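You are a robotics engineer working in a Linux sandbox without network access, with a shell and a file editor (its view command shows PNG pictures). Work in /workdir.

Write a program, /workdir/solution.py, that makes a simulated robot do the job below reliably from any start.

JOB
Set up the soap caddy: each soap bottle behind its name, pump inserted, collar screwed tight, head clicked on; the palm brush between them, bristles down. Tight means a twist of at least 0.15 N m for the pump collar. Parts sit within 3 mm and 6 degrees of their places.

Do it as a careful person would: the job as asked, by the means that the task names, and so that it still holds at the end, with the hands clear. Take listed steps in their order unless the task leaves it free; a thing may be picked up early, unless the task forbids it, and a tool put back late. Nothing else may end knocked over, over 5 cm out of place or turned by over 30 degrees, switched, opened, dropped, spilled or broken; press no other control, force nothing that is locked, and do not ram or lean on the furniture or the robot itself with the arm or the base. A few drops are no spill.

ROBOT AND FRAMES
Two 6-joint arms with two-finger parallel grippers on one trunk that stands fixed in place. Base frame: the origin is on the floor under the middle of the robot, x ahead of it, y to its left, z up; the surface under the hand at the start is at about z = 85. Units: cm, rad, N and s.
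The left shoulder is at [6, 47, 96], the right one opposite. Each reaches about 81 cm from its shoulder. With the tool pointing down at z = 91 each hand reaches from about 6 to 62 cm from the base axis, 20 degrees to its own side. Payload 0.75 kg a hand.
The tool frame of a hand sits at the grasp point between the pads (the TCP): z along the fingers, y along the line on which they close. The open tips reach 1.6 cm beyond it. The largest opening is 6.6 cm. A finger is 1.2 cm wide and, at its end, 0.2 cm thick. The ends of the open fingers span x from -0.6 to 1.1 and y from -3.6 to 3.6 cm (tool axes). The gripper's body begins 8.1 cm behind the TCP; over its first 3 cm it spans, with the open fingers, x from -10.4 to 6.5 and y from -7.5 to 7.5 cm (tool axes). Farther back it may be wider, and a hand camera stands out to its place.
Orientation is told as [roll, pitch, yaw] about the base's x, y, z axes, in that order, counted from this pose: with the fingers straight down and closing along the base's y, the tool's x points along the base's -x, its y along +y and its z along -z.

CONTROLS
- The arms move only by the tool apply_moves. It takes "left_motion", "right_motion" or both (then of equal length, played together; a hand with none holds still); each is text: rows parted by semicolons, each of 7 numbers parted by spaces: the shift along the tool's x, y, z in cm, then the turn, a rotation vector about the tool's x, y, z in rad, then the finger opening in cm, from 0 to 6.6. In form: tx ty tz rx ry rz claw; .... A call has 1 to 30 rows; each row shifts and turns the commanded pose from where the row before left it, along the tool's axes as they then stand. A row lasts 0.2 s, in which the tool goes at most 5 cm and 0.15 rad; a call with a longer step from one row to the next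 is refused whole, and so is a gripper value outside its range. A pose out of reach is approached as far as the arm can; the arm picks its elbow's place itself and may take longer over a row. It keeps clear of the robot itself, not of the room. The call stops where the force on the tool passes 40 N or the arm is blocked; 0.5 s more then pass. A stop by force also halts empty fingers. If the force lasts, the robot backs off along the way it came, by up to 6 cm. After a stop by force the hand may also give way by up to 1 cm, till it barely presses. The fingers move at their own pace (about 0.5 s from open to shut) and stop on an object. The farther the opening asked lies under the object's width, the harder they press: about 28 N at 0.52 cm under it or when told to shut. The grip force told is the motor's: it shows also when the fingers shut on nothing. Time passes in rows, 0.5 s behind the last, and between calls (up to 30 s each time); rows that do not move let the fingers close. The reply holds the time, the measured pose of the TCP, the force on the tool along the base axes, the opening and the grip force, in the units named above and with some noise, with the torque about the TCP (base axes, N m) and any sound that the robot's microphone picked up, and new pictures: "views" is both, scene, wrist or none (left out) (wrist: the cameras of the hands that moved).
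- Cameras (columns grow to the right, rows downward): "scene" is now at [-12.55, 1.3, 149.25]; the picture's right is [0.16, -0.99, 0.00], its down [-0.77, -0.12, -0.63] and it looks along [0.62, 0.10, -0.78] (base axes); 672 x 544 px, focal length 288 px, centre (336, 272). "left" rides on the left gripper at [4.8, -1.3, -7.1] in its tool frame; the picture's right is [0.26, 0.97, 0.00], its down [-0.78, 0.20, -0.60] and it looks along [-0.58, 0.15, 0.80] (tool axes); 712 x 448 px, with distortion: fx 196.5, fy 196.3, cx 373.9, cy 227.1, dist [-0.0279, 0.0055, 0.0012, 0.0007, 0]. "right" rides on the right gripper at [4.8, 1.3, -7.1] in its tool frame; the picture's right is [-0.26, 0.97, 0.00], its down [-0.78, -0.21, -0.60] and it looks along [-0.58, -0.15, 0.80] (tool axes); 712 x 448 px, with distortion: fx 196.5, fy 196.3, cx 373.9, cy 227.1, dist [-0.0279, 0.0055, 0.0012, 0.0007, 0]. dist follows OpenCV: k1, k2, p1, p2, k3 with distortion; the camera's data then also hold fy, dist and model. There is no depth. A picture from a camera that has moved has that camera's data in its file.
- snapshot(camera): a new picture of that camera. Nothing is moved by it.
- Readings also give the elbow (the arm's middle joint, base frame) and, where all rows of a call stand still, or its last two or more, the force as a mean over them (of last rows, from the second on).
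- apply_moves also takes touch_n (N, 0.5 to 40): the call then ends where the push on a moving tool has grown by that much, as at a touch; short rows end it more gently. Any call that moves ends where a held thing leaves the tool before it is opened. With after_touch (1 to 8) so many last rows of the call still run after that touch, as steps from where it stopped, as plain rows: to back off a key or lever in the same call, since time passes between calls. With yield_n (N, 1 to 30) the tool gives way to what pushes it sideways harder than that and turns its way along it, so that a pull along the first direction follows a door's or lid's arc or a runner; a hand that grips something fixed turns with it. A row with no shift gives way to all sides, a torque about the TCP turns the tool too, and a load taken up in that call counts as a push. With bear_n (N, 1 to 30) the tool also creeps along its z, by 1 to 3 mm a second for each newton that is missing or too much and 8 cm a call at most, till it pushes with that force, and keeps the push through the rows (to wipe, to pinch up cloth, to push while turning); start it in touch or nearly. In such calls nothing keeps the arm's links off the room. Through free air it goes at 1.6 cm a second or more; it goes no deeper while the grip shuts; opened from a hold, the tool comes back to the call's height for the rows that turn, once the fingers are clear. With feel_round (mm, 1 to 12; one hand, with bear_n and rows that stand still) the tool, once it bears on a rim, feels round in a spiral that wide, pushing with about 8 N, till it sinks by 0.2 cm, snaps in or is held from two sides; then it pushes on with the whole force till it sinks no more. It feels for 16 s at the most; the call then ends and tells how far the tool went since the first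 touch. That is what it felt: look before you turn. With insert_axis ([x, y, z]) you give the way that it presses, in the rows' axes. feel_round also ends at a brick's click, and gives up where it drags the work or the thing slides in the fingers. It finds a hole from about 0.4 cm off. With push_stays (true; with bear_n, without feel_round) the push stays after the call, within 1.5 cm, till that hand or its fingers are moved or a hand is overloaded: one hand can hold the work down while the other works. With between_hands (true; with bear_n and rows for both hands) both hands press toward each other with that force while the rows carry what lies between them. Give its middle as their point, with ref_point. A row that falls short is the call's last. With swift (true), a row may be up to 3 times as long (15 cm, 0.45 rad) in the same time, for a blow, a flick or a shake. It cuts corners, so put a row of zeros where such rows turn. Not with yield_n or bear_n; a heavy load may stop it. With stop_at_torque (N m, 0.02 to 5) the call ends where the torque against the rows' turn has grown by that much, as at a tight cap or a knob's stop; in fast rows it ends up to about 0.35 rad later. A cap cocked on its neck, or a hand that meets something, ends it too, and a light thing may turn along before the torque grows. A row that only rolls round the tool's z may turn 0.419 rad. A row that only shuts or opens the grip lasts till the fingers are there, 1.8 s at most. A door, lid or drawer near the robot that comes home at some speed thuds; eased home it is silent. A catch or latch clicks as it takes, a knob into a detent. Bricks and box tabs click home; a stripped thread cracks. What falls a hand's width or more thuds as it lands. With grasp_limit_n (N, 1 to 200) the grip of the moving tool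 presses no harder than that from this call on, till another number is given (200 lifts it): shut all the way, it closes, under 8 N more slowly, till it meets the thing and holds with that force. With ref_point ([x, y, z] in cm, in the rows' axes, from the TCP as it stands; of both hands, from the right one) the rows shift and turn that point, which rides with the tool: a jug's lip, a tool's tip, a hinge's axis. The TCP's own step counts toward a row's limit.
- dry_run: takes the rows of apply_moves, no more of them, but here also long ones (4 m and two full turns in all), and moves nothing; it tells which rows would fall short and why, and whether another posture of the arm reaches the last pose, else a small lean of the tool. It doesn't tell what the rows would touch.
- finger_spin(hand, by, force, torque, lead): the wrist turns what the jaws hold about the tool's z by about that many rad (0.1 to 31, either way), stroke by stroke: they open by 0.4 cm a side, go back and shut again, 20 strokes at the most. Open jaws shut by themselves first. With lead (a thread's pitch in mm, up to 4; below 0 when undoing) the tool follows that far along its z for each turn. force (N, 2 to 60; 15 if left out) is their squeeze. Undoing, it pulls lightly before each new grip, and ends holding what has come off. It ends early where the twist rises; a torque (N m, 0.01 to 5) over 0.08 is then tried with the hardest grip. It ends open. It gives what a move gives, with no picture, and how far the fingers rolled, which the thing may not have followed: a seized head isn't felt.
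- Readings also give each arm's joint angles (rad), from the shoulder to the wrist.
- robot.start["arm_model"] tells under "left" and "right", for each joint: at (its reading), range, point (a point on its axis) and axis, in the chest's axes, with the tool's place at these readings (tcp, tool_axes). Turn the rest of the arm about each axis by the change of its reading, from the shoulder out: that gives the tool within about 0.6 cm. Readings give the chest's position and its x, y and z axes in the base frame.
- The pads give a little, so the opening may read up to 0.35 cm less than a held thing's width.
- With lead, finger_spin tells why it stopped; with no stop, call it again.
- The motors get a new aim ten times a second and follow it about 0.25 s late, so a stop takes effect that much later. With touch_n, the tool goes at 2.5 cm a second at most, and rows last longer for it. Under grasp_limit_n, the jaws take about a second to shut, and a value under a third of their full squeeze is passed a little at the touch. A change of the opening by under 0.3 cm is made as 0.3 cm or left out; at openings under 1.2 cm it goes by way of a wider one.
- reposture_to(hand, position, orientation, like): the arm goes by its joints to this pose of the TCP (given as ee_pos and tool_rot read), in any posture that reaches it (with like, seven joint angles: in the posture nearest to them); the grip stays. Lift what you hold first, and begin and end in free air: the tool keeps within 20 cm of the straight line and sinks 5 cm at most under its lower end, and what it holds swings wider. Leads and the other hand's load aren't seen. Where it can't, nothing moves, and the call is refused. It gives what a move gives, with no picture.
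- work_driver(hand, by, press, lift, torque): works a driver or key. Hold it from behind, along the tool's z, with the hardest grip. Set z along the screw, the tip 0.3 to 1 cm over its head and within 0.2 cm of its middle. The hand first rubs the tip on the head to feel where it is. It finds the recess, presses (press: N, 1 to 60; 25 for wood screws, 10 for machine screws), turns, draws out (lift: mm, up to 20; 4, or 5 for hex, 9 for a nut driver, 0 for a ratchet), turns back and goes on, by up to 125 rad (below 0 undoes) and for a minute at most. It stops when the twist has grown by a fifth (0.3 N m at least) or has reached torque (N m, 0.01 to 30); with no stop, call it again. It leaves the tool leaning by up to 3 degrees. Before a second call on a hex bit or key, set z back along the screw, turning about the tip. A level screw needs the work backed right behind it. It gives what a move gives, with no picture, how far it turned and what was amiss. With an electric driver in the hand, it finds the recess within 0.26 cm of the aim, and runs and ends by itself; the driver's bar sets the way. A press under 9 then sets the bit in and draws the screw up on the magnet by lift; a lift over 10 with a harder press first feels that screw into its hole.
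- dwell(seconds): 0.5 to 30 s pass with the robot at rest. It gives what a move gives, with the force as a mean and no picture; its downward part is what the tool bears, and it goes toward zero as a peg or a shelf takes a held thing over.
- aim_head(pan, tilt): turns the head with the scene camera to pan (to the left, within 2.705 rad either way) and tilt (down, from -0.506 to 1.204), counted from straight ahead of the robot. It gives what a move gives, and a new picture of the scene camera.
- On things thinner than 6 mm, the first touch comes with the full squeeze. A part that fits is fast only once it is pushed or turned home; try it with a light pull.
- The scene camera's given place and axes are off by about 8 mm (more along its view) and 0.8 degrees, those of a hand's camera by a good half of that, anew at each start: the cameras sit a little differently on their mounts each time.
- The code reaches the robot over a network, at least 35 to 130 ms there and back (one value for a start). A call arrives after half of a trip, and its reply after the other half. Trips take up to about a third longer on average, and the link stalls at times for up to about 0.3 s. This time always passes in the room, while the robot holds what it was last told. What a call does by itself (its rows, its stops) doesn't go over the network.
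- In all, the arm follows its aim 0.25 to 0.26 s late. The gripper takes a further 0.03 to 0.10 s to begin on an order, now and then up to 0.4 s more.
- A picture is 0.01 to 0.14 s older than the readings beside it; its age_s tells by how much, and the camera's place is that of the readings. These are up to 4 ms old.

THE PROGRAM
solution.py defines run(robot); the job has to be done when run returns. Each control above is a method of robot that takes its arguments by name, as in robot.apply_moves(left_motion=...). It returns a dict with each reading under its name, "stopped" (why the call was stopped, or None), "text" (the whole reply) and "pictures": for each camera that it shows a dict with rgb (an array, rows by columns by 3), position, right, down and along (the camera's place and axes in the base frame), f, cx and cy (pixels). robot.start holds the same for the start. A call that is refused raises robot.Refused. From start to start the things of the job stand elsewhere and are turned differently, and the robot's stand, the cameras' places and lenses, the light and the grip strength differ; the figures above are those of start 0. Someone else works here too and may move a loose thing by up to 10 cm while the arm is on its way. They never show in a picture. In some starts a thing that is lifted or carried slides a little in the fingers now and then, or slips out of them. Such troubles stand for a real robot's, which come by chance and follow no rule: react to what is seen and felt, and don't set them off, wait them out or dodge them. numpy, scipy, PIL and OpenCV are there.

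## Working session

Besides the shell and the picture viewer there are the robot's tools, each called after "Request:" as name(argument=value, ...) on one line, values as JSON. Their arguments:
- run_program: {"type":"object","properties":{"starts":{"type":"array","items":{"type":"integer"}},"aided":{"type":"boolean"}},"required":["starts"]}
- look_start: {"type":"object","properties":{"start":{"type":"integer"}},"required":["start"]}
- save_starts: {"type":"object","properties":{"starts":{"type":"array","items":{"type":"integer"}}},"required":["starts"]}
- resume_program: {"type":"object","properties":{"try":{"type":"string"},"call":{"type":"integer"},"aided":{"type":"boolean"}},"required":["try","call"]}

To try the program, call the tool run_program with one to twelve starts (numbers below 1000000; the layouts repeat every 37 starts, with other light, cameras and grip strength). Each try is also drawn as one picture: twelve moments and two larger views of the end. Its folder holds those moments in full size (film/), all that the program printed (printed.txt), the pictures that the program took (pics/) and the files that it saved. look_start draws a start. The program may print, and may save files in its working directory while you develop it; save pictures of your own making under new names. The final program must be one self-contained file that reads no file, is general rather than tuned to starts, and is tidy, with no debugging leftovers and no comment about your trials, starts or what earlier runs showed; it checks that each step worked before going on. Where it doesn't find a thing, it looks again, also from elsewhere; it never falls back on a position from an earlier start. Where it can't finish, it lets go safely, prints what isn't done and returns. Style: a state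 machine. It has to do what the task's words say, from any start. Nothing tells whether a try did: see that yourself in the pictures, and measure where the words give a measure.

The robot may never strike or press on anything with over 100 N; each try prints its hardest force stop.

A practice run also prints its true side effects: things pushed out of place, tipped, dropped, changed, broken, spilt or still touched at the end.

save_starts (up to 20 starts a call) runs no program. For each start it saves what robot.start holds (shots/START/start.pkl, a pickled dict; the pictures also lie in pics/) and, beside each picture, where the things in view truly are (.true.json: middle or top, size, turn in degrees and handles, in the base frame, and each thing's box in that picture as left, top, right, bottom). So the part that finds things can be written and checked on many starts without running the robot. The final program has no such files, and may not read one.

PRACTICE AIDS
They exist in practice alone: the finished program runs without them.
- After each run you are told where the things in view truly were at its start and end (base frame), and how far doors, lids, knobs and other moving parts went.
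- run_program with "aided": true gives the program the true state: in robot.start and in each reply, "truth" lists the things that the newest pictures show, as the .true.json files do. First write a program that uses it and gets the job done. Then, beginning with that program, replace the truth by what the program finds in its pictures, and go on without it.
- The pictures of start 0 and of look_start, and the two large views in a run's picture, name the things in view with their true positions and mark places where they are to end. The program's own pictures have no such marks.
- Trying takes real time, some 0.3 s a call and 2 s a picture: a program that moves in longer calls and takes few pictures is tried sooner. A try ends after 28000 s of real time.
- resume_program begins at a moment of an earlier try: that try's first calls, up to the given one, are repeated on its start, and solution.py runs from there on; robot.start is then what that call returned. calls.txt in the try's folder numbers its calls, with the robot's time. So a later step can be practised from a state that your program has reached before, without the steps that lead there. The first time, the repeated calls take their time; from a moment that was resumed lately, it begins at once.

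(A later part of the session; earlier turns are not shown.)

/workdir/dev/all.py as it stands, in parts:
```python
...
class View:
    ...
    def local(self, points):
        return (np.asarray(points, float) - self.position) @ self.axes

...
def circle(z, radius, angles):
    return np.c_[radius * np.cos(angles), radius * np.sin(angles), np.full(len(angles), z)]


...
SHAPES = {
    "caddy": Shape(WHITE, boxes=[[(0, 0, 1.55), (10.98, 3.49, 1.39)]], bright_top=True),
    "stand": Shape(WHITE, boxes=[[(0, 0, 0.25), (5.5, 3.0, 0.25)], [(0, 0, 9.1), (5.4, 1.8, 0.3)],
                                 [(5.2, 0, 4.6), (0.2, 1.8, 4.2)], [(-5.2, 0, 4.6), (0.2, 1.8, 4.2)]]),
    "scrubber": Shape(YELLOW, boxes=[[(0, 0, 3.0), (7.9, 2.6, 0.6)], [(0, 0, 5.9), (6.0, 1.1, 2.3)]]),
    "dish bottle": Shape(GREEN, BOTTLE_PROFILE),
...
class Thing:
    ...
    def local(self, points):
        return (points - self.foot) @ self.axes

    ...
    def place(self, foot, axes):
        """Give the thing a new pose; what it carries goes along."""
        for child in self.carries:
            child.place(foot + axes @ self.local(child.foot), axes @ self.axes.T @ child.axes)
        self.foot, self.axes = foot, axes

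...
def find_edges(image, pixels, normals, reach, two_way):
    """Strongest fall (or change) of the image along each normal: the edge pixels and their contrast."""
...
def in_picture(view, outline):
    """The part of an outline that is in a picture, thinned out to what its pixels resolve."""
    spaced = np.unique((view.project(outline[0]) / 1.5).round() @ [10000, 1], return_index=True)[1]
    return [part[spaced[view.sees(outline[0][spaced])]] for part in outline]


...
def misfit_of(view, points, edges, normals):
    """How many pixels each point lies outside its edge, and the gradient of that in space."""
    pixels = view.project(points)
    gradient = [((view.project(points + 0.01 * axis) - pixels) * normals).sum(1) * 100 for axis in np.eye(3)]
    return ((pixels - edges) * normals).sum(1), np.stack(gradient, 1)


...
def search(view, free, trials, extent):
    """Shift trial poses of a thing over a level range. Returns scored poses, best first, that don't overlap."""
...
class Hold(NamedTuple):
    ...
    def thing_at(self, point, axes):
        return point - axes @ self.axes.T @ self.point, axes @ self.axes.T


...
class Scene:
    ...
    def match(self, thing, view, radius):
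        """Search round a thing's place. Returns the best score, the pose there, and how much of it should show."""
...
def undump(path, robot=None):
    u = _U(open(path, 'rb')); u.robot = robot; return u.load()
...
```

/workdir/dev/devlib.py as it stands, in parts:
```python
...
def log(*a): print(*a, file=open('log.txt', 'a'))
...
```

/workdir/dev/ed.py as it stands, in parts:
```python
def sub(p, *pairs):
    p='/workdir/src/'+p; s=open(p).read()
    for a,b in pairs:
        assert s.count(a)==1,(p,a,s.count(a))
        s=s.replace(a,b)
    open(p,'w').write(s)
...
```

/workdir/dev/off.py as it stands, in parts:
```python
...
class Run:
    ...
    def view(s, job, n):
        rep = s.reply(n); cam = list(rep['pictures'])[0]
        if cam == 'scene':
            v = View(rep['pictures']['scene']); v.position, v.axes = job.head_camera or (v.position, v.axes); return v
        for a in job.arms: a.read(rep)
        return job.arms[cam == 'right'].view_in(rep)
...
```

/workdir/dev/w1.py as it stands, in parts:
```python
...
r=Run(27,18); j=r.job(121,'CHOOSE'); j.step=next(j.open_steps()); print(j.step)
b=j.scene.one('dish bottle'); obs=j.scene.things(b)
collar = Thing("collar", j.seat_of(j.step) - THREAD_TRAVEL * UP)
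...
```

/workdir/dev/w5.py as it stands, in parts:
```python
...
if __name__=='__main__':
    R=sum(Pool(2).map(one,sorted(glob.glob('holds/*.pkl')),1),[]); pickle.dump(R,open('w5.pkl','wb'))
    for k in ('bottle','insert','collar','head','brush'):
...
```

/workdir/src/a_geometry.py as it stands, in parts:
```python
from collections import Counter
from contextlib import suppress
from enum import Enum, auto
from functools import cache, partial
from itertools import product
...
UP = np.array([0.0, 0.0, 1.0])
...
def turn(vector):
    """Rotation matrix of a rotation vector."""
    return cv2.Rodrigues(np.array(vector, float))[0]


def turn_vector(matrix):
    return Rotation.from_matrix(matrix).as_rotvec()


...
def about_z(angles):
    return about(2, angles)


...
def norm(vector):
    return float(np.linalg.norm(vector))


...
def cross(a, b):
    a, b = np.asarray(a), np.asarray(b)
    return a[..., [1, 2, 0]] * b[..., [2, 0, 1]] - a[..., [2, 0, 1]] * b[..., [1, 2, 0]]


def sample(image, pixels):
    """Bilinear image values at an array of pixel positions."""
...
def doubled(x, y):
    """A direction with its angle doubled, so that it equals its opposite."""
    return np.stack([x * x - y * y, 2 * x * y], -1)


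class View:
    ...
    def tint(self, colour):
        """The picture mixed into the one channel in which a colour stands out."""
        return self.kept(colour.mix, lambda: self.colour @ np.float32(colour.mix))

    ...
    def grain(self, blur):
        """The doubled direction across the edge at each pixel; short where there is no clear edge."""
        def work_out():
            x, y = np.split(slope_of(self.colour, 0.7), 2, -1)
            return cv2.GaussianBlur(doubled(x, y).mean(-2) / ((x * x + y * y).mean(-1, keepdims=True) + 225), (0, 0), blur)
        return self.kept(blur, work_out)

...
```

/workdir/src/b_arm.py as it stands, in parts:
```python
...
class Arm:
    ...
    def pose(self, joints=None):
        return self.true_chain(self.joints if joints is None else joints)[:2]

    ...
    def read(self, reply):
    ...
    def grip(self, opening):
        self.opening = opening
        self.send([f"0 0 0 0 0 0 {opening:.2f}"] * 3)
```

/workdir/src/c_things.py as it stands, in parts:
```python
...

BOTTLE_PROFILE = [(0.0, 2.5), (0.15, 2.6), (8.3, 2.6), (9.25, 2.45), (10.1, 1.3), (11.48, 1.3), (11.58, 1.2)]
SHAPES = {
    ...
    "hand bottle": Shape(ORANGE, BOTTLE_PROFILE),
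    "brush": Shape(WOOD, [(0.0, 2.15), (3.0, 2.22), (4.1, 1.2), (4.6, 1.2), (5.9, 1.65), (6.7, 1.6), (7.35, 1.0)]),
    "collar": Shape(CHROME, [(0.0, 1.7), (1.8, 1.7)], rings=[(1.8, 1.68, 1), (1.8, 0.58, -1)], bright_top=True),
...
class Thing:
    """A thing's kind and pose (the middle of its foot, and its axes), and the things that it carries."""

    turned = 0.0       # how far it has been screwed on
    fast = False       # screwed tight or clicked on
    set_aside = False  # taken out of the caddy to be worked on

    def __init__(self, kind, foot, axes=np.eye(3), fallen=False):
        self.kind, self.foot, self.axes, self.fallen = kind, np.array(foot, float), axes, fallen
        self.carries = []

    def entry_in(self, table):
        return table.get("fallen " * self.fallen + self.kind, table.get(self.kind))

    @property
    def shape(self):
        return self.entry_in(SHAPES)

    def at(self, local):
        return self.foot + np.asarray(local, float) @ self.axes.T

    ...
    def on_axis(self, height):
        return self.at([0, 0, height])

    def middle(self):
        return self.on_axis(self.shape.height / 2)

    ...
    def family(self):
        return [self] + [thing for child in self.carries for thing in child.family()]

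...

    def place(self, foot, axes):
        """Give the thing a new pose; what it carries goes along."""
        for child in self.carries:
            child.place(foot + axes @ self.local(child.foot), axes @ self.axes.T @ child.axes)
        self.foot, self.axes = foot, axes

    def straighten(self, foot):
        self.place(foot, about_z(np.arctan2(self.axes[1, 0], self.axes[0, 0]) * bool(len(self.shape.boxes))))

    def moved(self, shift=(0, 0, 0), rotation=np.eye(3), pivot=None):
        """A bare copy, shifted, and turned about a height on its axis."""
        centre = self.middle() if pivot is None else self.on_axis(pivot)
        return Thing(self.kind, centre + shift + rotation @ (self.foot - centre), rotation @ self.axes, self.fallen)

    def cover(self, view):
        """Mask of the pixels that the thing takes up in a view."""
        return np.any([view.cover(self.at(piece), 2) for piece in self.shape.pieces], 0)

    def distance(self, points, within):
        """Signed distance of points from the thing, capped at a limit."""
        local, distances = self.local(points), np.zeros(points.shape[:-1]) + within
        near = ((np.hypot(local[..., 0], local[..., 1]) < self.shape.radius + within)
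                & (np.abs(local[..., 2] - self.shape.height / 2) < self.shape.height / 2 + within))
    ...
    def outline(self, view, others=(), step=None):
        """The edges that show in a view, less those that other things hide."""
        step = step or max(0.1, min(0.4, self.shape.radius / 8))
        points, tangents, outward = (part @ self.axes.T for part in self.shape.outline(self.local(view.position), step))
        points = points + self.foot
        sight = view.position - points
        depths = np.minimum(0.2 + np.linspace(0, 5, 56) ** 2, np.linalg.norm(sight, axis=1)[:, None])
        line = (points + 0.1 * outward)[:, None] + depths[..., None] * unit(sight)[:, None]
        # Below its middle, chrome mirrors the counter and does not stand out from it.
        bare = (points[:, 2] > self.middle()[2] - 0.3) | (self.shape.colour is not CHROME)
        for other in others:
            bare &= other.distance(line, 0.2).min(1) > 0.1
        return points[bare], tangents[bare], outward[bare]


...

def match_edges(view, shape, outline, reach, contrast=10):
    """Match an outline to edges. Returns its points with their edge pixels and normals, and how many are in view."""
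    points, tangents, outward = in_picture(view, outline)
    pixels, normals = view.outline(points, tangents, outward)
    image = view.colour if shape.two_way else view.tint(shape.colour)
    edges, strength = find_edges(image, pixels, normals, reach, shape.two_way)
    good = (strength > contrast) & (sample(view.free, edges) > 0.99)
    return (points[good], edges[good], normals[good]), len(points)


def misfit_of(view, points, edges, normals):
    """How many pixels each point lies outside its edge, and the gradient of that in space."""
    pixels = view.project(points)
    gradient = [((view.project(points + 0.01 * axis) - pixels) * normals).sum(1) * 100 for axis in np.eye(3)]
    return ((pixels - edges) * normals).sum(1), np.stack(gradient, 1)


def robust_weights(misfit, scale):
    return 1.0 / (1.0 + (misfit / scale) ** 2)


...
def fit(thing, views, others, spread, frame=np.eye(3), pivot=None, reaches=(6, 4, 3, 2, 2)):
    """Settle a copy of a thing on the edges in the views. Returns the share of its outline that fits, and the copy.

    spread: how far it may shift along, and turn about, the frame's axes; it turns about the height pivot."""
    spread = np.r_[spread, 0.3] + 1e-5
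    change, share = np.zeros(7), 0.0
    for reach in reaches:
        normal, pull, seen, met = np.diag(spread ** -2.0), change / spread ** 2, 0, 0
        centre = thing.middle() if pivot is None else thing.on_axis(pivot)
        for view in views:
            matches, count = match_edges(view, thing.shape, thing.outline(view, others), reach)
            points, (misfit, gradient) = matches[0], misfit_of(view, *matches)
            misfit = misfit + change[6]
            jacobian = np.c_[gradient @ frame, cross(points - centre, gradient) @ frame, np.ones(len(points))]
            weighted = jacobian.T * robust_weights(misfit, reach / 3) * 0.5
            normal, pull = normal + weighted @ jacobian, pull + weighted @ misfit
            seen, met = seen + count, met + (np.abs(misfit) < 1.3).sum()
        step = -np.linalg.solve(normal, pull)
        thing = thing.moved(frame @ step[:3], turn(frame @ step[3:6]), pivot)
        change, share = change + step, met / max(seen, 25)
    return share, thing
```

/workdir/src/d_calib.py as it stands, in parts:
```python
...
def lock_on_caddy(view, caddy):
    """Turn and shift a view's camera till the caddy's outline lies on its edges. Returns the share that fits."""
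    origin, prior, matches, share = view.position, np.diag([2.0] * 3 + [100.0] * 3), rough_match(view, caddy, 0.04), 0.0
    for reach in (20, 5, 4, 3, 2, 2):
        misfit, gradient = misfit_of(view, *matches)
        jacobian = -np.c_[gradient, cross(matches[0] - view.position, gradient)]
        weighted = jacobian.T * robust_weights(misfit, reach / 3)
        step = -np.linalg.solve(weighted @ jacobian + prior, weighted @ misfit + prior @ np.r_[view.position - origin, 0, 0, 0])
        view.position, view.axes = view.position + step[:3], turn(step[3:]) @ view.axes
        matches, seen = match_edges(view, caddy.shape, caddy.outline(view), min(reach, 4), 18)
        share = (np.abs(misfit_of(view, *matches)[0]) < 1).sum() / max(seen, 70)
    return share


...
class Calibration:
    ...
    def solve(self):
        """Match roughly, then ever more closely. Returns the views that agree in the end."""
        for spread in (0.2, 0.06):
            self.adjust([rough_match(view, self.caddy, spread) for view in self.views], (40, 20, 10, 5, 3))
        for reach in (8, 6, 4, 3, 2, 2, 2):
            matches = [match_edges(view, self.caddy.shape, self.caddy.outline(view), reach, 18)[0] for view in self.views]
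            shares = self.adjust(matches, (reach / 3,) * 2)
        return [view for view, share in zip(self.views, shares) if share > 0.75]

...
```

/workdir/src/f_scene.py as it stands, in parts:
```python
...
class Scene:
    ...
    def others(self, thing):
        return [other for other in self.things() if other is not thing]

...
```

View /workdir/dev/g.png

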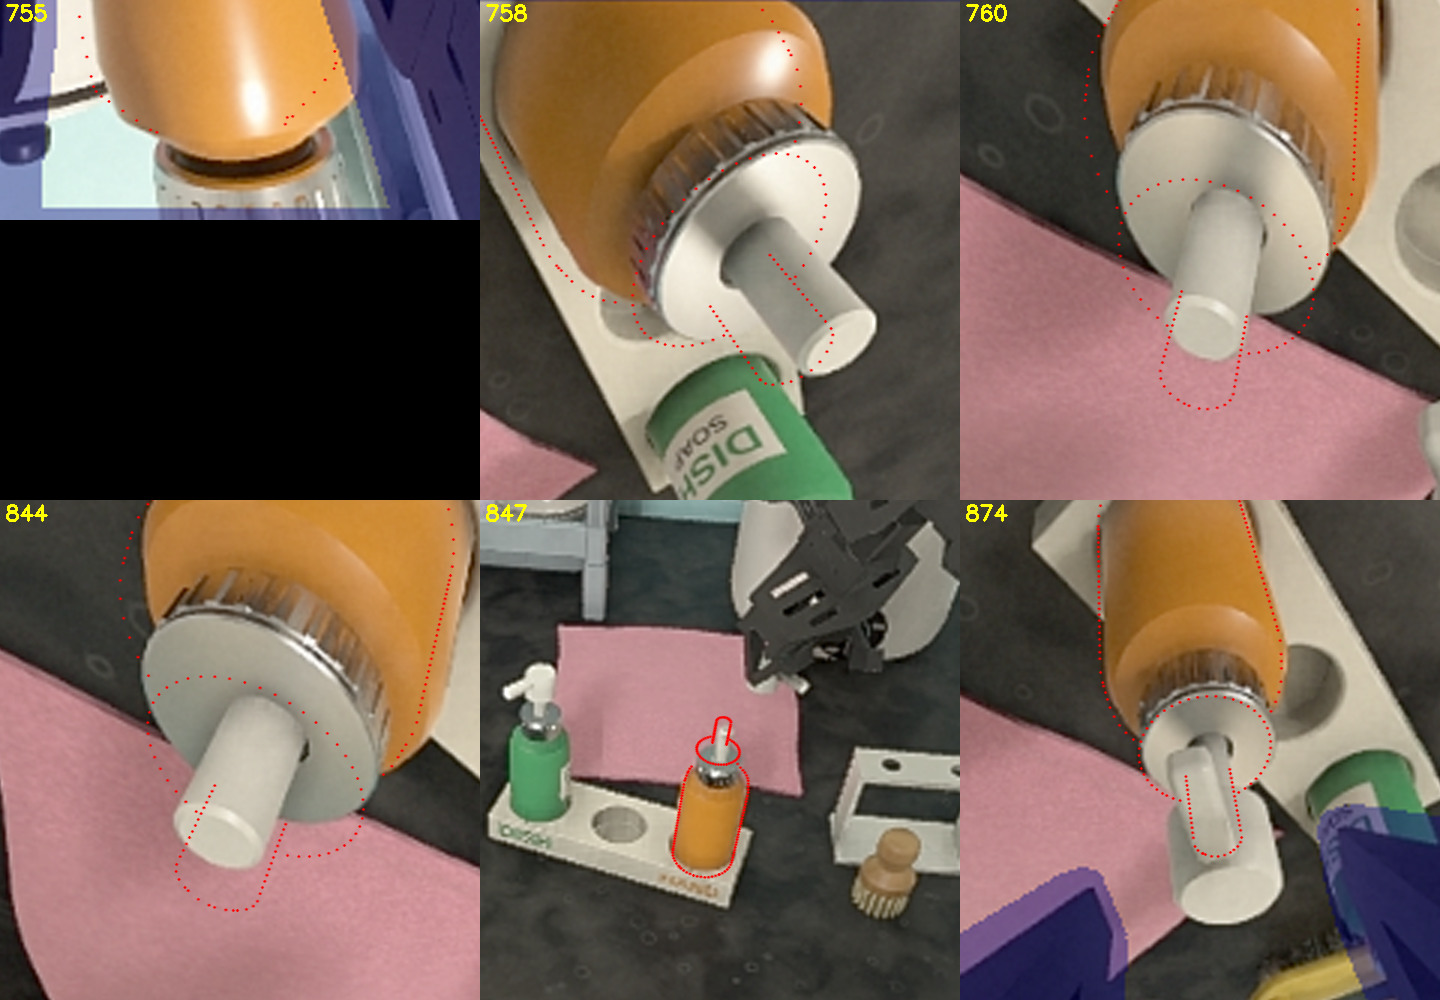

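```bash
cd /workdir && cat > dev/w7.py <<'E'
import glob,re,sys
for f in sorted(glob.glob('runs/%s_*/log.txt'%sys.argv[1])):
    out=f[5:-8]+': '; st=''; z0=None
    for l in open(f):
        m=re.match(r'\[(\d+)\] ([A-Z_]+) (.*) t=',l)
        if m: st=m[2]+' '+m[3]; z0=None
        if 'head' in st.split(' of ')[0]:
            m=re.search(r'lower (\S+)',l)
            if m: low=float(m[1])
            m=re.search(r'follow \w+ \[(.*?)\].* F \[(.*?)\] T.*\] ?(.*)',l)
            if m:
                z=float(m[1].split()[2]); 
                if z0 is None: z0=z; out+=f' | {low}:'
                out+=f' {z-z0:.2f}/{float(m[2].split()[2]):.0f}N'+('!' if 'snap' in m[3] else '')
    print(out)
E
python3 dev/w7.py '027'; grep -n 'hand bottle' runs/027_start21/log.txt | grep 'refine\|locate\|inspect' | sed 's/caddy:[^ ]* y[^ ]*//; s/insert.*//' | cut -c1-70 | head -20 | paste - - 
```

```text
027_start11:  | 0.64: 0.00/8N 0.02/15N -0.30/16N! | 0.65: 0.00/12N -0.44/13N!
027_start12:  | 0.62: 0.00/8N -0.02/13N -0.35/14N! | 0.8: 0.00/9N -0.42/14N!
027_start14:  | 0.79: 0.00/11N -0.02/15N -0.35/17N! | 0.64: 0.00/9N -0.36/14N!
027_start15:  | 0.51: 0.00/4N -0.02/10N 0.00/13N | 0.51: 0.00/6N -0.01/12N 0.00/16N -0.50/19N! | 0.77: 0.00/6N -0.38/13N!
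027_start17:  | 0.82: 0.00/6N -0.12/14N -0.50/15N! | 0.76: 0.00/7N -0.51/16N!
027_start18: 
027_start19:  | 0.66: 0.00/5N -0.57/16N! | 0.6: 0.00/8N -0.38/13N!
027_start20:  | 0.42: 0.00/7N -0.01/11N -0.38/10N! | 0.85: 0.00/10N -0.40/15N!
027_start21:  | 0.67: 0.00/10N -0.42/15N! | 0.84: 0.00/6N -0.09/14N -0.07/18N
027_start25:  | 0.8: 0.00/6N -0.62/19N! | 0.83: 0.00/7N -0.40/12N!
200:  [241] locate True 1 hand bottle:-0.1,2.2,1.0	202:  [243] locate True 2 hand bottle:-0.2,2.2,0.7
204:  [246] locate True 3 hand bottle:-0.4,2.1,0.7	221:  [269] inspect [ 0.61 -0.08] hand bottle:-1.4,4.6,-0.0
243:  [284] locate True 1  hand bottle:0.4,4.6,0.4	248:  [286] refine hand bottle:0.6,4.6,0.4
282:  [323] locate True 1  hand bottle:0.6,3.6,0.4 	297:  [325] locate True 2  hand bottle:0.7,3.1,0.5 
323:  [349] locate True 1  hand bottle:0.3,2.8,0.4	327:  [354] refine hand bottle:0.3,4.2,0.4
633:  [758] locate True 1  hand bottle:8.7,2.4,0.5 	639:  [760] locate True 2  hand bottle:8.8,2.1,0.8 
703:  [844] locate False 1  hand bottle:1.4,4.2,0.9 	709:  [846] locate False 2  hand bottle:0.1,4.3,1.6 
720:  [849] locate False 1  hand bottle:0.1,4.4,1.6 	726:  [851] locate False 2  hand bottle:0.2,4.1,1.9 
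737:  [854] locate True 1  hand bottle:-0.2,3.9,1.8 	743:  [856] locate True 2  hand bottle:-0.1,3.4,2.7 
766:  [879] locate False 1  hand bottle:0.6,3.5,2.2 	771:  [881] locate False 2  hand bottle:0.1,3.5,2.1 
```

```bash
cd /workdir && grep 'stock' runs/027_start21/log.txt | sed -E 's/.*\[([0-9]+)\] stock (caddy:[^ ]* [^ ]*).*(hand bottle:[^ ]*( t[0-9]*)?( insert:[^ ]*)?).*/\1 \2 \3/' | paste - - ; grep -n 'SETBACK' -B6 runs/027_start11/log.txt | cut -c1-160 | head -30
```

```text
3 caddy:-4.2,1.8,0.0 y0 hand bottle:-2.0,3.0,0.0	44 caddy:-0.6,3.7,0.0 y1 hand bottle:-2.0,3.0,0.0
45 caddy:-0.6,3.7,0.0 y1 hand bottle:-2.0,3.0,0.0	76 caddy:-1.0,3.2,0.1 y1 hand bottle:-2.0,3.0,0.0
121 caddy:-1.0,3.2,0.1 y1 hand bottle:-2.0,3.0,0.0	159 caddy:0.1,3.3,-0.3 y1 hand bottle:-2.0,3.0,0.0
239 caddy:0.7,6.0,-0.1 y-0 hand bottle:-2.0,3.0,0.0	271 caddy:-0.7,3.5,-0.0 y0 hand bottle:-1.4,4.6,-0.0
310 caddy:-0.3,3.6,0.1 y-1 hand bottle:0.6,3.6,0.4 insert:0.6,2.6,0.4	345 caddy:-0.3,3.6,0.1 y-1 hand bottle:0.7,3.1,0.5 insert:0.6,3.0,-0.6
435 caddy:-2.6,6.8,-0.0 y-0 hand bottle:1.3,5.2,0.4 insert:2.8,6.4,-0.6	542 caddy:0.2,3.2,0.8 y0 hand bottle:4.4,1.5,1.2 insert:5.9,2.7,0.2
642 caddy:-0.0,3.2,0.1 y0 hand bottle:4.5,1.5,0.6 insert:6.0,2.7,-0.5	745 caddy:0.1,3.3,-0.1 y0 hand bottle:4.4,1.5,0.3 insert:5.9,2.7,-0.7
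831 caddy:1.1,3.5,0.1 y0 hand bottle:7.8,1.1,0.8 insert:11.1,5.0,-0.3	847 caddy:0.6,4.1,0.6 y0 hand bottle:0.1,4.3,1.6 insert:3.4,8.2,0.5
852 caddy:0.6,4.2,0.7 y0 hand bottle:0.2,4.1,1.9 insert:3.4,8.0,0.9	877 caddy:0.6,3.4,1.5 y0 hand bottle:0.9,2.4,2.7 insert:-1.2,3.5,0.8
883 caddy:0.2,3.8,0.9 y0 hand bottle:0.1,3.5,2.1 insert:-2.0,4.6,0.2	889 caddy:0.3,3.8,0.5 y0 hand bottle:0.2,3.5,1.7 insert:-2.0,4.5,-0.1
895 caddy:0.5,4.2,-0.4 y0 hand bottle:0.4,4.0,1.1 insert:-1.8,5.1,-0.8	
242-  [301]    fit 1.0 2 collar:4.0,-2.8,0.1
243-  [301] locate True 2 collar:4.0,-2.8,0.1
244-  [304]    fit 0.68 3 collar:17.0,93.2,0.1
245-  [304]    fit 0.19 1 collar:-0.5,66.6,0.2
246-  [304] locate True 3 collar:17.0,93.2,0.1
247-  [306] grip left 0 0.0
248:  SETBACK the fingers did not close on the collar ['pick:1813', 'grasp:1846']
--
549-  [703] lower 0.91 xy [ 0.192 -0.027] F [2.3 3.4 7. ]
550-  [706]    fit 0.8 1 head:1.0,-2.7,0.3 y-1 t2
551-  [706] hold 2.29 0.76 head:1.0,-2.8,0.3 y-1 t2 tilt 0.3
552-  [706]    fit 0.2 1 insert:-0.1,-3.8,-0.8
553-  [706] refine insert:0.2,-4.1,-0.8
554-  [712] lower 1.2 xy [ 0.081 -0.071] F [2.3 3.1 8.6]
555:  SETBACK there is no place for the head ['seat:1917', 'put_down:1890']
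```

```bash
cd /workdir/dev && cat > w8.py <<'E'
from w5 import *
import matplotlib; matplotlib.use('Agg')
E
python3 -c "import matplotlib" 2>&1; cat > w8.py <<'E'
from w5 import *
P={'brush':[],'bottle':[],'head':[],'insert':[]}
for f in sorted(glob.glob('holds/*.pkl')):
    for name,part,hold,items in undump(f):
        k=part.kind.split()[-1]
        if k not in('brush','bottle') or part.fallen or part.carries: continue
        n0,v,p0,ax0,g0,_=items[0]; part.place(*hold.thing_at(p0,ax0))
        outline = in_picture(v, part.outline(v, (), 0.06)); pixels, normals = v.outline(*outline)
        edges, strength = find_edges(v.colour, pixels, normals, 8, True); misfit, gradient = misfit_of(v, outline[0], edges, normals)
        q=part.local(outline[0] - gradient * (misfit / (gradient ** 2).sum(1))[:, None])[strength>20]
        P[k].append(np.c_[q[:,2],np.hypot(q[:,0],q[:,1])])
im=np.full((720,1300,3),255,np.uint8)
for k,y0,key in(('brush',340,'brush'),('bottle',700,'dish bottle')):
    for i,a in enumerate(P[k]):
        c=tuple(int(x) for x in np.random.default_rng(i).integers(0,220,3))
        for z,r in a: cv2.circle(im,(int(60+z*100),int(y0-r*100)),1,c,-1)
    cv2.polylines(im,[np.int32(SHAPES[key].profile*[100,-100]+[60,y0])],False,(0,0,255),1)
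    for z in range(13): cv2.putText(im,str(z),(56+z*100,y0+15),0,.4,(0,0,0))
cv2.imwrite('g.png',im)
E
python3 w8.py
```

```text
Traceback (most recent call last):
  File "<string>", line 1, in <module>
    import matplotlib
ModuleNotFoundError: No module named 'matplotlib'
```

View /workdir/dev/g.png

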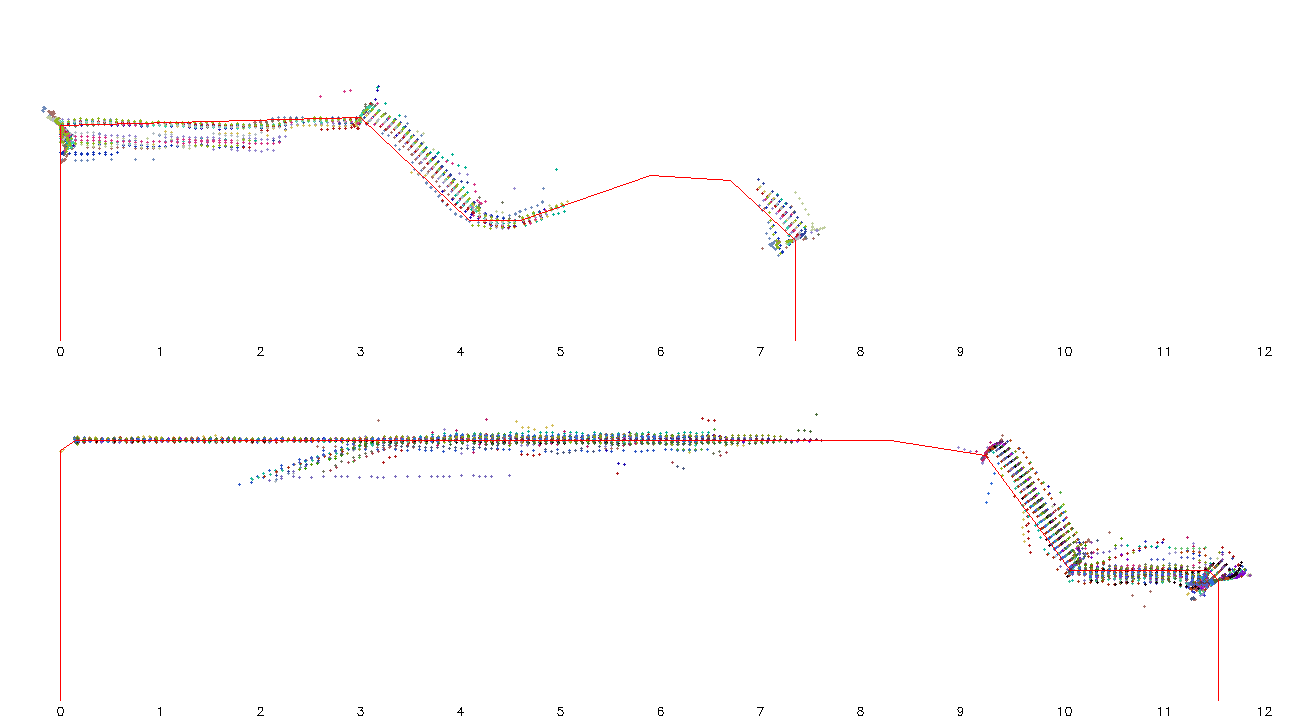

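```bash
cd /workdir && cp -r src src_bak_027 && cat dev/ed.py && cat > /tmp/p1.py <<'E'
import sys; sys.path.insert(0,'/workdir/dev')
from ed import *
A,B,C,D,E_,F,G=['/workdir/src/'+n for n in('a_geometry.py','b_arm.py','c_things.py','d_calib.py','e_plan.py','f_scene.py','g_job.py')]
def sub(f,a,b,n=1):
    s=open(f).read(); assert s.count(a)==n,(f,a,s.count(a)); open(f,'w').write(s.replace(a,b))
def cut(f,a,b,new):
    s=open(f).read(); i=s.index(a); j=s.index(b,i); open(f,'w').write(s[:i]+new+s[j:])
sub(A,"from contextlib import suppress\n","from contextlib import suppress\nfrom copy import copy\n")
sub(C,"(9.25, 2.45), (10.1, 1.3)","(9.35, 2.48), (10.2, 1.3)")
sub(C,"[(0.0, 2.15), (3.0, 2.22), (4.1, 1.2), (4.6, 1.2), (5.9, 1.65), (6.7, 1.6), (7.35, 1.0)]","[(0.0, 2.05), (3.1, 2.25), (4.25, 1.2), (4.6, 1.2), (5.9, 1.65), (6.9, 1.6), (7.4, 1.0)]")
sub(C,'''    set_aside = False  # taken out of the caddy to be worked on
''','''    set_aside = False  # taken from its place to be worked on
    seat = None        # where its foot belongs in the thing that carries it
    trace = None       # its outline as it showed when a hand took it
''')
cut(C,'    def place(self, foot, axes):','    def cover(self, view):','''    def place(self, foot, axes):
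        """Give the thing a new pose; what it carries goes along, and back to the middle of its seat."""
        for child in self.carries:
            child.place(foot + axes @ child.seat, axes @ self.axes.T @ child.axes)
        self.foot, self.axes = foot, axes

    def straighten(self, foot):
        self.place(foot, about_z(np.arctan2(self.axes[1, 0], self.axes[0, 0]) * bool(len(self.shape.boxes))))

    def take(self, part, seat):
        """Carry a part, upright, in a seat."""
        self.carries = [other for other in self.carries if other is not part] + [part]
        part.seat, part.fallen = np.array(seat, float), False
        part.straighten(self.at(seat))

    def moved(self, shift=(0, 0, 0), rotation=np.eye(3), pivot=None):
        """A bare copy, shifted, and turned about a height on its axis."""
        other, centre = copy(self), self.middle() if pivot is None else self.on_axis(pivot)
        other.foot, other.axes, other.carries = centre + shift + rotation @ (self.foot - centre), rotation @ self.axes, []
        return other

''')
sub(C,'''        points, tangents, outward = (part @ self.axes.T for part in self.shape.outline(self.local(view.position), step))
''','''        edges = self.trace or self.shape.outline(self.local(view.position), step)
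        points, tangents, outward = (part @ self.axes.T for part in edges)
''')
cut(C,'def match_edges(','def misfit_of(','''def match_edges(view, thing, others, reach, contrast=10):
    """Match a thing's outline to edges. Returns its points with their edge pixels and normals, and how many are in view."""
    points, tangents, outward = in_picture(view, thing.outline(view, others))
    pixels, normals = view.outline(points, tangents, outward)
    two_way = thing.shape.two_way or bool(thing.trace)
    edges, strength = find_edges(view.colour if two_way else view.tint(thing.shape.colour), pixels, normals, reach, two_way)
    good = (strength > contrast) & (sample(view.free, edges) > 0.99)
    return (points[good], edges[good], normals[good]), len(points)


''')
sub(C,'''def robust_weights(''','''def traced(thing, view):
    """A bare copy of a thing, with an outline that is bent to the edges which it shows in a view."""
    points, tangents, outward = in_picture(view, thing.outline(view, thing.family()[1:], 0.06))
    pixels, normals = view.outline(points, tangents, outward)
    edges, strength = find_edges(view.colour, pixels, normals, 4, True)
    misfit, gradient = misfit_of(view, points, edges, normals)
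    points = points - gradient * (misfit / (gradient ** 2).sum(1))[:, None]
    good = (strength > 12) & ((sample(view.grain(0.3), edges) * doubled(*normals.T)).sum(1) > 0.15)
    other = thing.moved()
    other.trace = thing.local(points[good]), tangents[good] @ thing.axes, outward[good] @ thing.axes
    return other


def robust_weights(''')
sub(C,"match_edges(view, thing.shape, thing.outline(view, others), reach)","match_edges(view, thing, others, reach)")
sub(C,'''        change, share = change + step, met / max(seen, 25)
''','''        latest = (np.abs(misfit) < 1.3).sum() / count if count > 25 else 1.0
        change, share = change + step, min(met / max(seen, 25), latest + 0.2)
''')
sub(C,'''    spread: how far it may shift along, and turn about, the frame's axes; it turns about the height pivot."""''','''    spread: how far it may shift along, and turn about, the frame's axes; it turns about the height pivot.
    The share is low if the last view disagrees, since the thing may have been moved after the others."""''')
sub(D,"match_edges(view, caddy.shape, caddy.outline(view), min(reach, 4), 18)","match_edges(view, caddy, (), min(reach, 4), 18)")
sub(D,"match_edges(view, self.caddy.shape, self.caddy.outline(view), reach, 18)","match_edges(view, self.caddy, (), reach, 18)")
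E
python3 /tmp/p1.py && bash dev/build.sh && cd dev && cat > w9.py <<'E'
from off import *
from multiprocessing import Pool
def track(part,view,axes,pivot):
    frame=np.c_[cross(axes[:,1],UP),axes[:,1],UP]
    still=fit(part,[view],(),[0]*6,reaches=(2,))[0]
    starts=[part.moved(-s*UP,turn(w*axes[:,1]),pivot) for s,w in product((0,.4,.9),(0,-.15,.15))]
    return (still,*max((fit(s,[view],(),(.1,.03,.25,.02,.1,.04),frame,pivot,(9,6,4,3,2,2)) for s in starts),key=lambda r:r[0]))
def one(f):
    out=[]
    for name,part,hold,items in undump(f):
        for t in part.family():
            for c in t.carries: c.seat=t.local(c.foot)
        n0,v0,p0,ax0,g0,_=items[0]; part.place(*hold.thing_at(p0,ax0)); pv=hold.grip.height; part=traced(part,v0)
        for n,v,p,ax,g,line in items[1:]:
            part.place(*hold.thing_at(p,ax)); still,best,pose=track(part,v,ax,pv)
            frame=np.c_[cross(ax[:,1],UP),ax[:,1],UP]
            d=(pose.on_axis(pv)-part.on_axis(pv))@frame*10; w=np.degrees(turn_vector(pose.axes@part.axes.T)@frame)
            out.append((name,n0,n,part.kind,len(part.trace[0]),still,best,d,w,g-g0,line))
    return out
if __name__=='__main__':
    R=sum(Pool(2).map(one,sorted(glob.glob('holds/*.pkl')),1),[])
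    for k in ('bottle','insert','collar','head','brush'):
        S=[r for r in R if k in r[3] and r[6]-r[5]<.12]; P=lambda a:np.percentile(a,[2,10,50,90,98]).round(2)
        print(k,len(S),'still',P([r[5] for r in S]),'best',P([r[6] for r in S]),'d',P([norm(r[7][:2]) for r in S]),'w',P([norm(r[8]) for r in S]))
    last=None
    for r in R:
        if (r[6]-r[5]>=.12 or r[6]<.55) and not(last and last[:2]==r[:2] and norm(last[7]-r[7])<1 and norm(last[8]-r[8])<2.5): print(r[0][2:],*r[1:5],'%.2f %.2f'%r[5:7],r[7].round(1),r[8].round(0),'g%.2f'%r[9],r[10].split(':')[-1]); last=r
E
time python3 w9.py | sed 's/  */ /g'
```

```text
def sub(p, *pairs):
    p='/workdir/src/'+p; s=open(p).read()
    for a,b in pairs:
        assert s.count(a)==1,(p,a,s.count(a))
        s=s.replace(a,b)
    open(p,'w').write(s)
def cut(p,a,b,new=''):
    p='/workdir/src/'+p; s=open(p).read(); i=s.index(a); j=s.index(b,i) if b else len(s); open(p,'w').write(s[:i]+new+s[j:])
bottle 103 still [0.7 0.76 0.88 0.95 0.96] best [0.75 0.8 0.9 0.95 0.98] d [0.04 0.07 0.21 0.48 0.66] w [0.06 0.13 0.29 0.72 1.08]
insert 68 still [0.66 0.69 0.81 0.94 0.95] best [0.69 0.72 0.83 0.94 0.95] d [0.04 0.08 0.25 0.67 0.85] w [0.06 0.18 0.62 2.88 8.27]
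collar 85 still [0.79 0.88 0.96 0.99 1. ] best [0.84 0.88 0.97 0.99 1. ] d [0.01 0.03 0.08 0.2 0.32] w [0.05 0.13 0.43 1.12 6.84]
head 148 still [0.7 0.76 0.93 0.99 1. ] best [0.68 0.83 0.95 0.99 1. ] d [0.01 0.04 0.18 0.54 0.99] w [0.11 0.2 0.45 2.34 8.9 ]
brush 30 still [0.7 0.76 0.86 0.91 0.94] best [0.7 0.76 0.86 0.94 0.96] d [0.02 0.05 0.24 0.83 0.97] w [0.09 0.17 0.56 3.51 4.53]
4_start10 84 89 insert 210 0.62 0.80 [-0.6 0.1 -2.4] [-1. -4. 1.] g0.03 -5.0,2.4,7.7 t15 tilt 17.7
4_start10 544 547 head 91 0.84 1.00 [-0.3 -0. 0.2] [ 0. -2. -0.] g0.00 -2.9,3.9,1.6 y-1 tilt 0.9
4_start14 55 72 dish bottle 364 0.60 0.91 [ 0.1 0.1 -0. ] [0. 2. 2.] g0.00 0.1,4.4,1.3 t2 tilt 1.8
4_start14 98 105 insert 128 0.52 0.84 [ 0. 0. -2.8] [-0. 0. 0.] g0.00 2.0,4.0,0.2 tilt 0.6
4_start14 140 143 collar 124 0.09 0.90 [-0.6 0.2 -1.8] [-0. -5. -0.] g-0.02 0.4,3.8,0.4 t4 tilt 3.9
4_start14 325 328 hand bottle 220 0.07 0.76 [-4.7 0.1 -1.4] [-0. 8. 1.] g-0.13 2.9,1.5,16.3 t25 tilt 26.7
4_start14 325 332 hand bottle 220 0.11 0.78 [-4. 0.1 -2.5] [-0. 8. 0.] g-0.13 2.2,3.6,6.0 t8 tilt 9.3
4_start2 55 58 dish bottle 305 0.71 0.90 [-0.1 0.2 -1.1] [-0. -0. -0.] g0.00 3.4,-3.0,1.0 tilt 1.1
4_start2 456 459 head 96 0.83 0.95 [ 0.2 -0.1 -0.1] [ 0. -0. 0.] g0.00 4.1,-2.9,-0.2 y0 tilt 0.3
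4_start6 84 91 insert 212 0.75 0.92 [ 0.2 0.1 -0.1] [ 0. 1. -0.] g0.00 9.4,-2.0,-0.2 tilt 0.7
4_start6 150 153 collar 101 0.70 0.83 [ 0.1 -0. -0. ] [ 0. 1. -0.] g0.00 6.0,-1.5,1.1 t2 tilt 1.3
4_start6 309 314 insert 54 0.76 0.91 [-0.3 0.1 -0.2] [ 0. 2. -0.] g0.00 6.1,0.3,5.1 t17 tilt 17.0
4_start6 549 568 head 103 0.75 0.90 [ 0.1 0. -0. ] [-0. 3. -0.] g0.00 7.5,-1.8,1.3 y1 t3 tilt 0.1
4_start6 549 645 head 103 0.69 0.83 [-1. -0. 1.2] [1. 9. 1.] g0.00 7.8,-2.2,-0.7 y2 tilt 0.3
4_start6 549 659 head 103 0.61 0.99 [ 0.2 -0. 0.4] [-0. 2. -1.] g0.00 7.8,-2.5,-0.9 y1 tilt 0.3
4_start6 549 697 head 103 0.51 0.85 [-0.2 0. 0.8] [ 0. 6. -1.] g0.00 7.6,-2.4,0.6 y2 t3 tilt 0.6
4_start6 549 717 head 103 0.57 0.81 [0.7 0.1 0.1] [-0. -0. 0.] g0.00 7.6,-1.7,0.3 y2 t4 tilt 0.5
4_start6 549 725 head 103 0.54 0.87 [0.1 0. 0.7] [-0. 3. -2.] g0.00 6.7,-2.5,-0.1 y3 t3 tilt 0.3
4_start6 549 745 head 103 0.54 0.81 [-0.1 -0. 1. ] [ 0. 7. -2.] g0.00 8.2,-3.4,0.5 y3 t5 tilt 1.6
4_start7 89 92 insert 176 0.69 0.87 [-0.2 0.1 -0.4] [-1. -3. 1.] g0.00 4.9,5.0,4.3 t17 tilt 17.2
4_start7 257 260 dish bottle 340 0.70 0.83 [ 1. 0.1 -0.5] [-0. 0. 1.] g-0.03 3.6,1.7,10.4 t18 tilt 19.0
4_start7 330 333 collar 122 0.64 0.84 [ 0.1 -0. 0.1] [ 0. -2. 0.] g-0.03 3.1,4.1,1.2 t3 tilt 2.1
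4_start7 461 491 head 99 0.61 0.83 [ 0.4 -0.1 -0.2] [-0. 3. 1.] g0.00 2.0,2.7,0.9 y1 t3 tilt 0.2
4_start8 55 60 dish bottle 295 0.76 0.93 [ 0.3 0.2 -0.6] [ 0. -0. -0.] g0.00 -0.8,3.1,2.5 tilt 0.3
4_start8 88 91 insert 122 0.33 0.83 [-0.1 0.2 -0.9] [-2. -1. 2.] g-0.03 0.3,2.5,3.8 t17 tilt 13.7
4_start8 131 136 collar 141 0.36 0.98 [-0. -0. -1.4] [-0. -1. 0.] g0.00 -0.8,3.9,2.2 tilt 2.0
4_start9 125 128 collar 118 0.80 0.98 [0.3 0.1 0.2] [-0. 2. -0.] g0.00 4.5,-2.1,1.3 t2 tilt 1.7
4_start9 238 245 hand bottle 293 0.36 0.79 [-3.4 0.1 1.6] [ 0. -2. -0.] g-0.16 5.7,-4.3,12.0 t15 tilt 18.1
4_start9 238 247 hand bottle 293 0.42 0.73 [-3.2 0.1 -2.5] [ 0. -1. 0.] g-0.13 5.8,-4.0,4.5 t3 tilt 0.7
4_start9 238 255 hand bottle 293 0.43 0.66 [-2.5 0.3 -5.1] [0. 2. 0.] g-0.16 5.0,-3.1,3.3 tilt 2.8
4_start9 238 264 hand bottle 293 0.34 0.69 [-2.8 0.3 -1.5] [0. 3. 1.] g-0.16 4.5,-2.9,4.0 t2 tilt 0.1
4_start9 288 291 insert 147 0.64 0.83 [-0.5 -0. -0.7] [-1. -1. 0.] g0.02 4.6,-1.4,-0.7 tilt 0.7
4_start9 327 330 collar 126 0.06 0.95 [-0.6 -0. -2.5] [-1. -1. -0.] g0.00 3.3,-3.0,0.1 tilt 1.1
4_start9 497 504 head 47 0.81 0.95 [ 0.1 0.1 -0.5] [ 0. -3. 0.] g0.00 4.3,-2.2,-0.2 y-3 t2 tilt 0.5
4_start9 533 536 head 70 0.84 0.98 [ 0.5 -0. -0.3] [-0. 0. -1.] g0.00 2.4,-3.0,5.3 y-1 t16 tilt 16.4
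4_start9 566 581 brush 209 0.63 0.85 [-0.3 0.1 0.2] [-0. 3. 0.] g0.00 2.7,-2.0,5.0 t12 tilt 11.7
7_start11 89 92 insert 63 0.67 0.94 [ 0. -0. -1.6] [ 0. -4. -0.] g0.00 -0.0,-3.8,4.0 t18 tilt 17.6
7_start11 89 94 insert 63 0.79 0.98 [ 0.1 0. -0.6] [ 0. -1. 0.] g0.00 2.0,-2.4,0.4 t2 tilt 0.7
7_start11 462 481 head 81 0.71 0.90 [0.2 0. 0.7] [-0. 9. 0.] g0.00 2.4,-4.5,0.4 y-1 tilt 1.0
7_start11 528 597 head 122 0.84 0.96 [ 0. -0. 0.] [ 0. 2. -0.] g0.00 0.7,-4.3,0.8 y-2 t2 tilt 0.2
7_start11 636 641 head 107 0.22 0.91 [-0.2 -0. -1.8] [ 0. -4. -1.] g0.00 1.3,-4.1,2.9 y-1 t5 tilt 0.4
7_start11 760 765 brush 249 0.34 0.73 [ 0.3 -0.1 -0. ] [-2. -1. 2.] g-0.02 2.4,-3.8,8.9 t16 tilt 20.6
7_start12 525 536 brush 220 0.22 0.84 [ 0.9 -0.2 -0.6] [-1. -1. -0.] g0.00 -3.2,-1.0,2.6 t4 tilt 0.3
7_start14 352 355 insert 223 0.66 0.79 [-0.2 -0.3 -0.4] [ 1. -1. 0.] g0.00 1.2,4.8,1.1 tilt 0.9
7_start14 394 397 hand bottle 272 0.58 0.84 [-1.6 0.1 -0.2] [ 0. -1. -0.] g-0.03 2.5,2.3,2.7 tilt 1.0
7_start14 648 651 head 39 0.79 0.97 [-0.7 -0.1 -0.1] [-0. 1. 1.] g0.00 2.5,4.8,0.5 y0 tilt 0.8
7_start14 694 711 brush 216 0.47 0.73 [-0.8 -0.1 0.5] [ 0. 0. -0.] g0.00 7.5,4.5,8.1 t15 tilt 0.2
7_start14 694 720 brush 216 0.29 0.71 [-2. -0.1 0.5] [ 0. 4. -1.] g0.00 8.4,5.1,10.2 t20 tilt 2.0
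7_start14 694 728 brush 216 0.14 0.75 [-0.6 -0.1 1.7] [-0. 10. -2.] g-0.02 9.2,5.2,9.0 t23 tilt 1.0
7_start14 694 743 brush 216 0.10 0.53 [-0.9 0.2 1.8] [1. 9. 2.] g-0.02 8.5,5.3,9.0 t15 tilt 0.4
7_start15 281 284 insert 186 0.30 0.85 [ 0.3 -0. -0.4] [ 1. -1. -1.] g0.00 -1.4,2.2,5.8 t17 tilt 16.6
7_start15 325 328 collar 129 0.84 0.97 [-0.1 0. -0.2] [ 0. -1. 0.] g0.00 -1.2,3.9,0.1 tilt 0.3
7_start15 551 613 head 102 0.67 0.85 [ 0. -0.1 -0. ] [ 0. 1. -0.] g0.00 0.1,2.6,-0.2 y1 tilt 0.5
7_start17 86 89 insert 71 0.38 0.59 [-0. 0. 0.3] [ 1. -2. -1.] g0.00 -5.2,1.3,4.1 t15 tilt 16.1
7_start17 86 91 insert 71 0.35 0.55 [ 0.2 0.1 -0.1] [ 0. 6. -1.] g0.00 -5.4,0.5,3.8 t17 tilt 17.3
7_start17 86 93 insert 71 0.43 0.69 [ 0.6 -0.1 -0.2] [ 1. 2. -0.] g0.00 -5.1,0.8,-1.1 tilt 0.3
7_start17 319 330 insert 171 0.58 0.81 [-0.4 -0. -0.3] [ 0. -0. 0.] g0.00 -4.8,2.1,-0.4 tilt 0.8
7_start17 394 397 collar 123 0.82 0.95 [-0.1 0. -0.1] [ 0. -1. -0.] g0.00 -6.1,0.3,0.2 tilt 0.9
7_start17 537 540 head 113 0.75 0.89 [ 0.5 -0.1 -0.8] [ 0. -1. -0.] g0.00 -5.0,-0.0,0.3 y-1 tilt 1.0
7_start17 580 585 head 117 0.79 0.93 [ 0.8 -0.1 -0.7] [ 1. -1. -0.] g0.00 -5.8,0.3,-0.9 y0 tilt 0.4
7_start17 706 711 brush 211 0.66 0.85 [ 0.7 -0.1 0. ] [ 0. 2. -0.] g0.00 -6.4,0.3,9.2 t18 tilt 17.7
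7_start18 87 90 insert 128 0.27 0.90 [-0.4 -0.1 0.2] [ 1. -0. -1.] g-0.03 3.0,-1.4,8.4 t16 tilt 15.5
7_start19 55 58 dish bottle 342 0.06 0.34 [-1. 0.5 -4.1] [-2. 18. 2.] g-0.81 19.3,-20.9,22.3 t50 tilt 26.8
7_start19 55 60 dish bottle 342 0.03 0.31 [-0.2 -0.1 -9.9] [-2. 20. 2.] g-0.81 20.2,-21.1,20.5 t50 tilt 25.3
7_start19 55 62 dish bottle 342 0.05 0.29 [ 0.3 0.3 -8.8] [-2. 21. 2.] g-0.81 19.7,-21.0,21.6 t50 tilt 25.3
7_start19 231 234 collar 132 0.28 0.98 [-0.3 -0.1 -2.2] [-0. 1. 0.] g0.00 3.5,-5.5,1.0 tilt 1.1
7_start19 516 519 head 114 0.86 0.99 [ 0.4 -0. -0.6] [ 0. -0. -0.] g0.00 5.1,-5.9,1.1 y-1 t2 tilt 0.7
7_start20 472 475 head 99 0.87 1.00 [ 0.2 0. -0.5] [ 0. -0. 0.] g0.00 1.9,-5.3,-0.4 y-1 tilt 0.8
7_start21 445 452 head 132 0.70 0.94 [ 0.8 -0.1 -1.1] [ 0. -1. -1.] g0.00 0.3,2.5,0.8 y1 tilt 0.1
7_start21 552 568 head 118 0.72 0.86 [ 0.4 -0.1 -0.6] [ 1. -1. -0.] g0.00 0.7,2.8,0.4 y2 tilt 0.4
7_start21 652 659 head 114 0.76 0.92 [ 0.1 0. -0.4] [ 1. -2. -0.] g0.00 0.3,2.7,-0.4 y1 tilt 0.4
7_start25 117 120 insert 205 0.55 0.96 [-0.6 0.1 -2. ] [ 0. -1. 0.] g0.00 4.5,5.7,4.3 t17 tilt 16.3
7_start25 481 565 head 89 0.16 0.21 [ 0.1 -0. 0.9] [-0. 9. -0.] g-1.70 4.1,17.7,25.2 y-94 t86 tilt 0.5
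7_start25 705 708 head 42 0.85 1.00 [-0.2 -0. -0.3] [ 0. -1. -0.] g0.00 2.7,4.5,-0.2 y0 tilt 1.1
real	0m32.845s
user	1m2.548s
sys	0m1.536s
```

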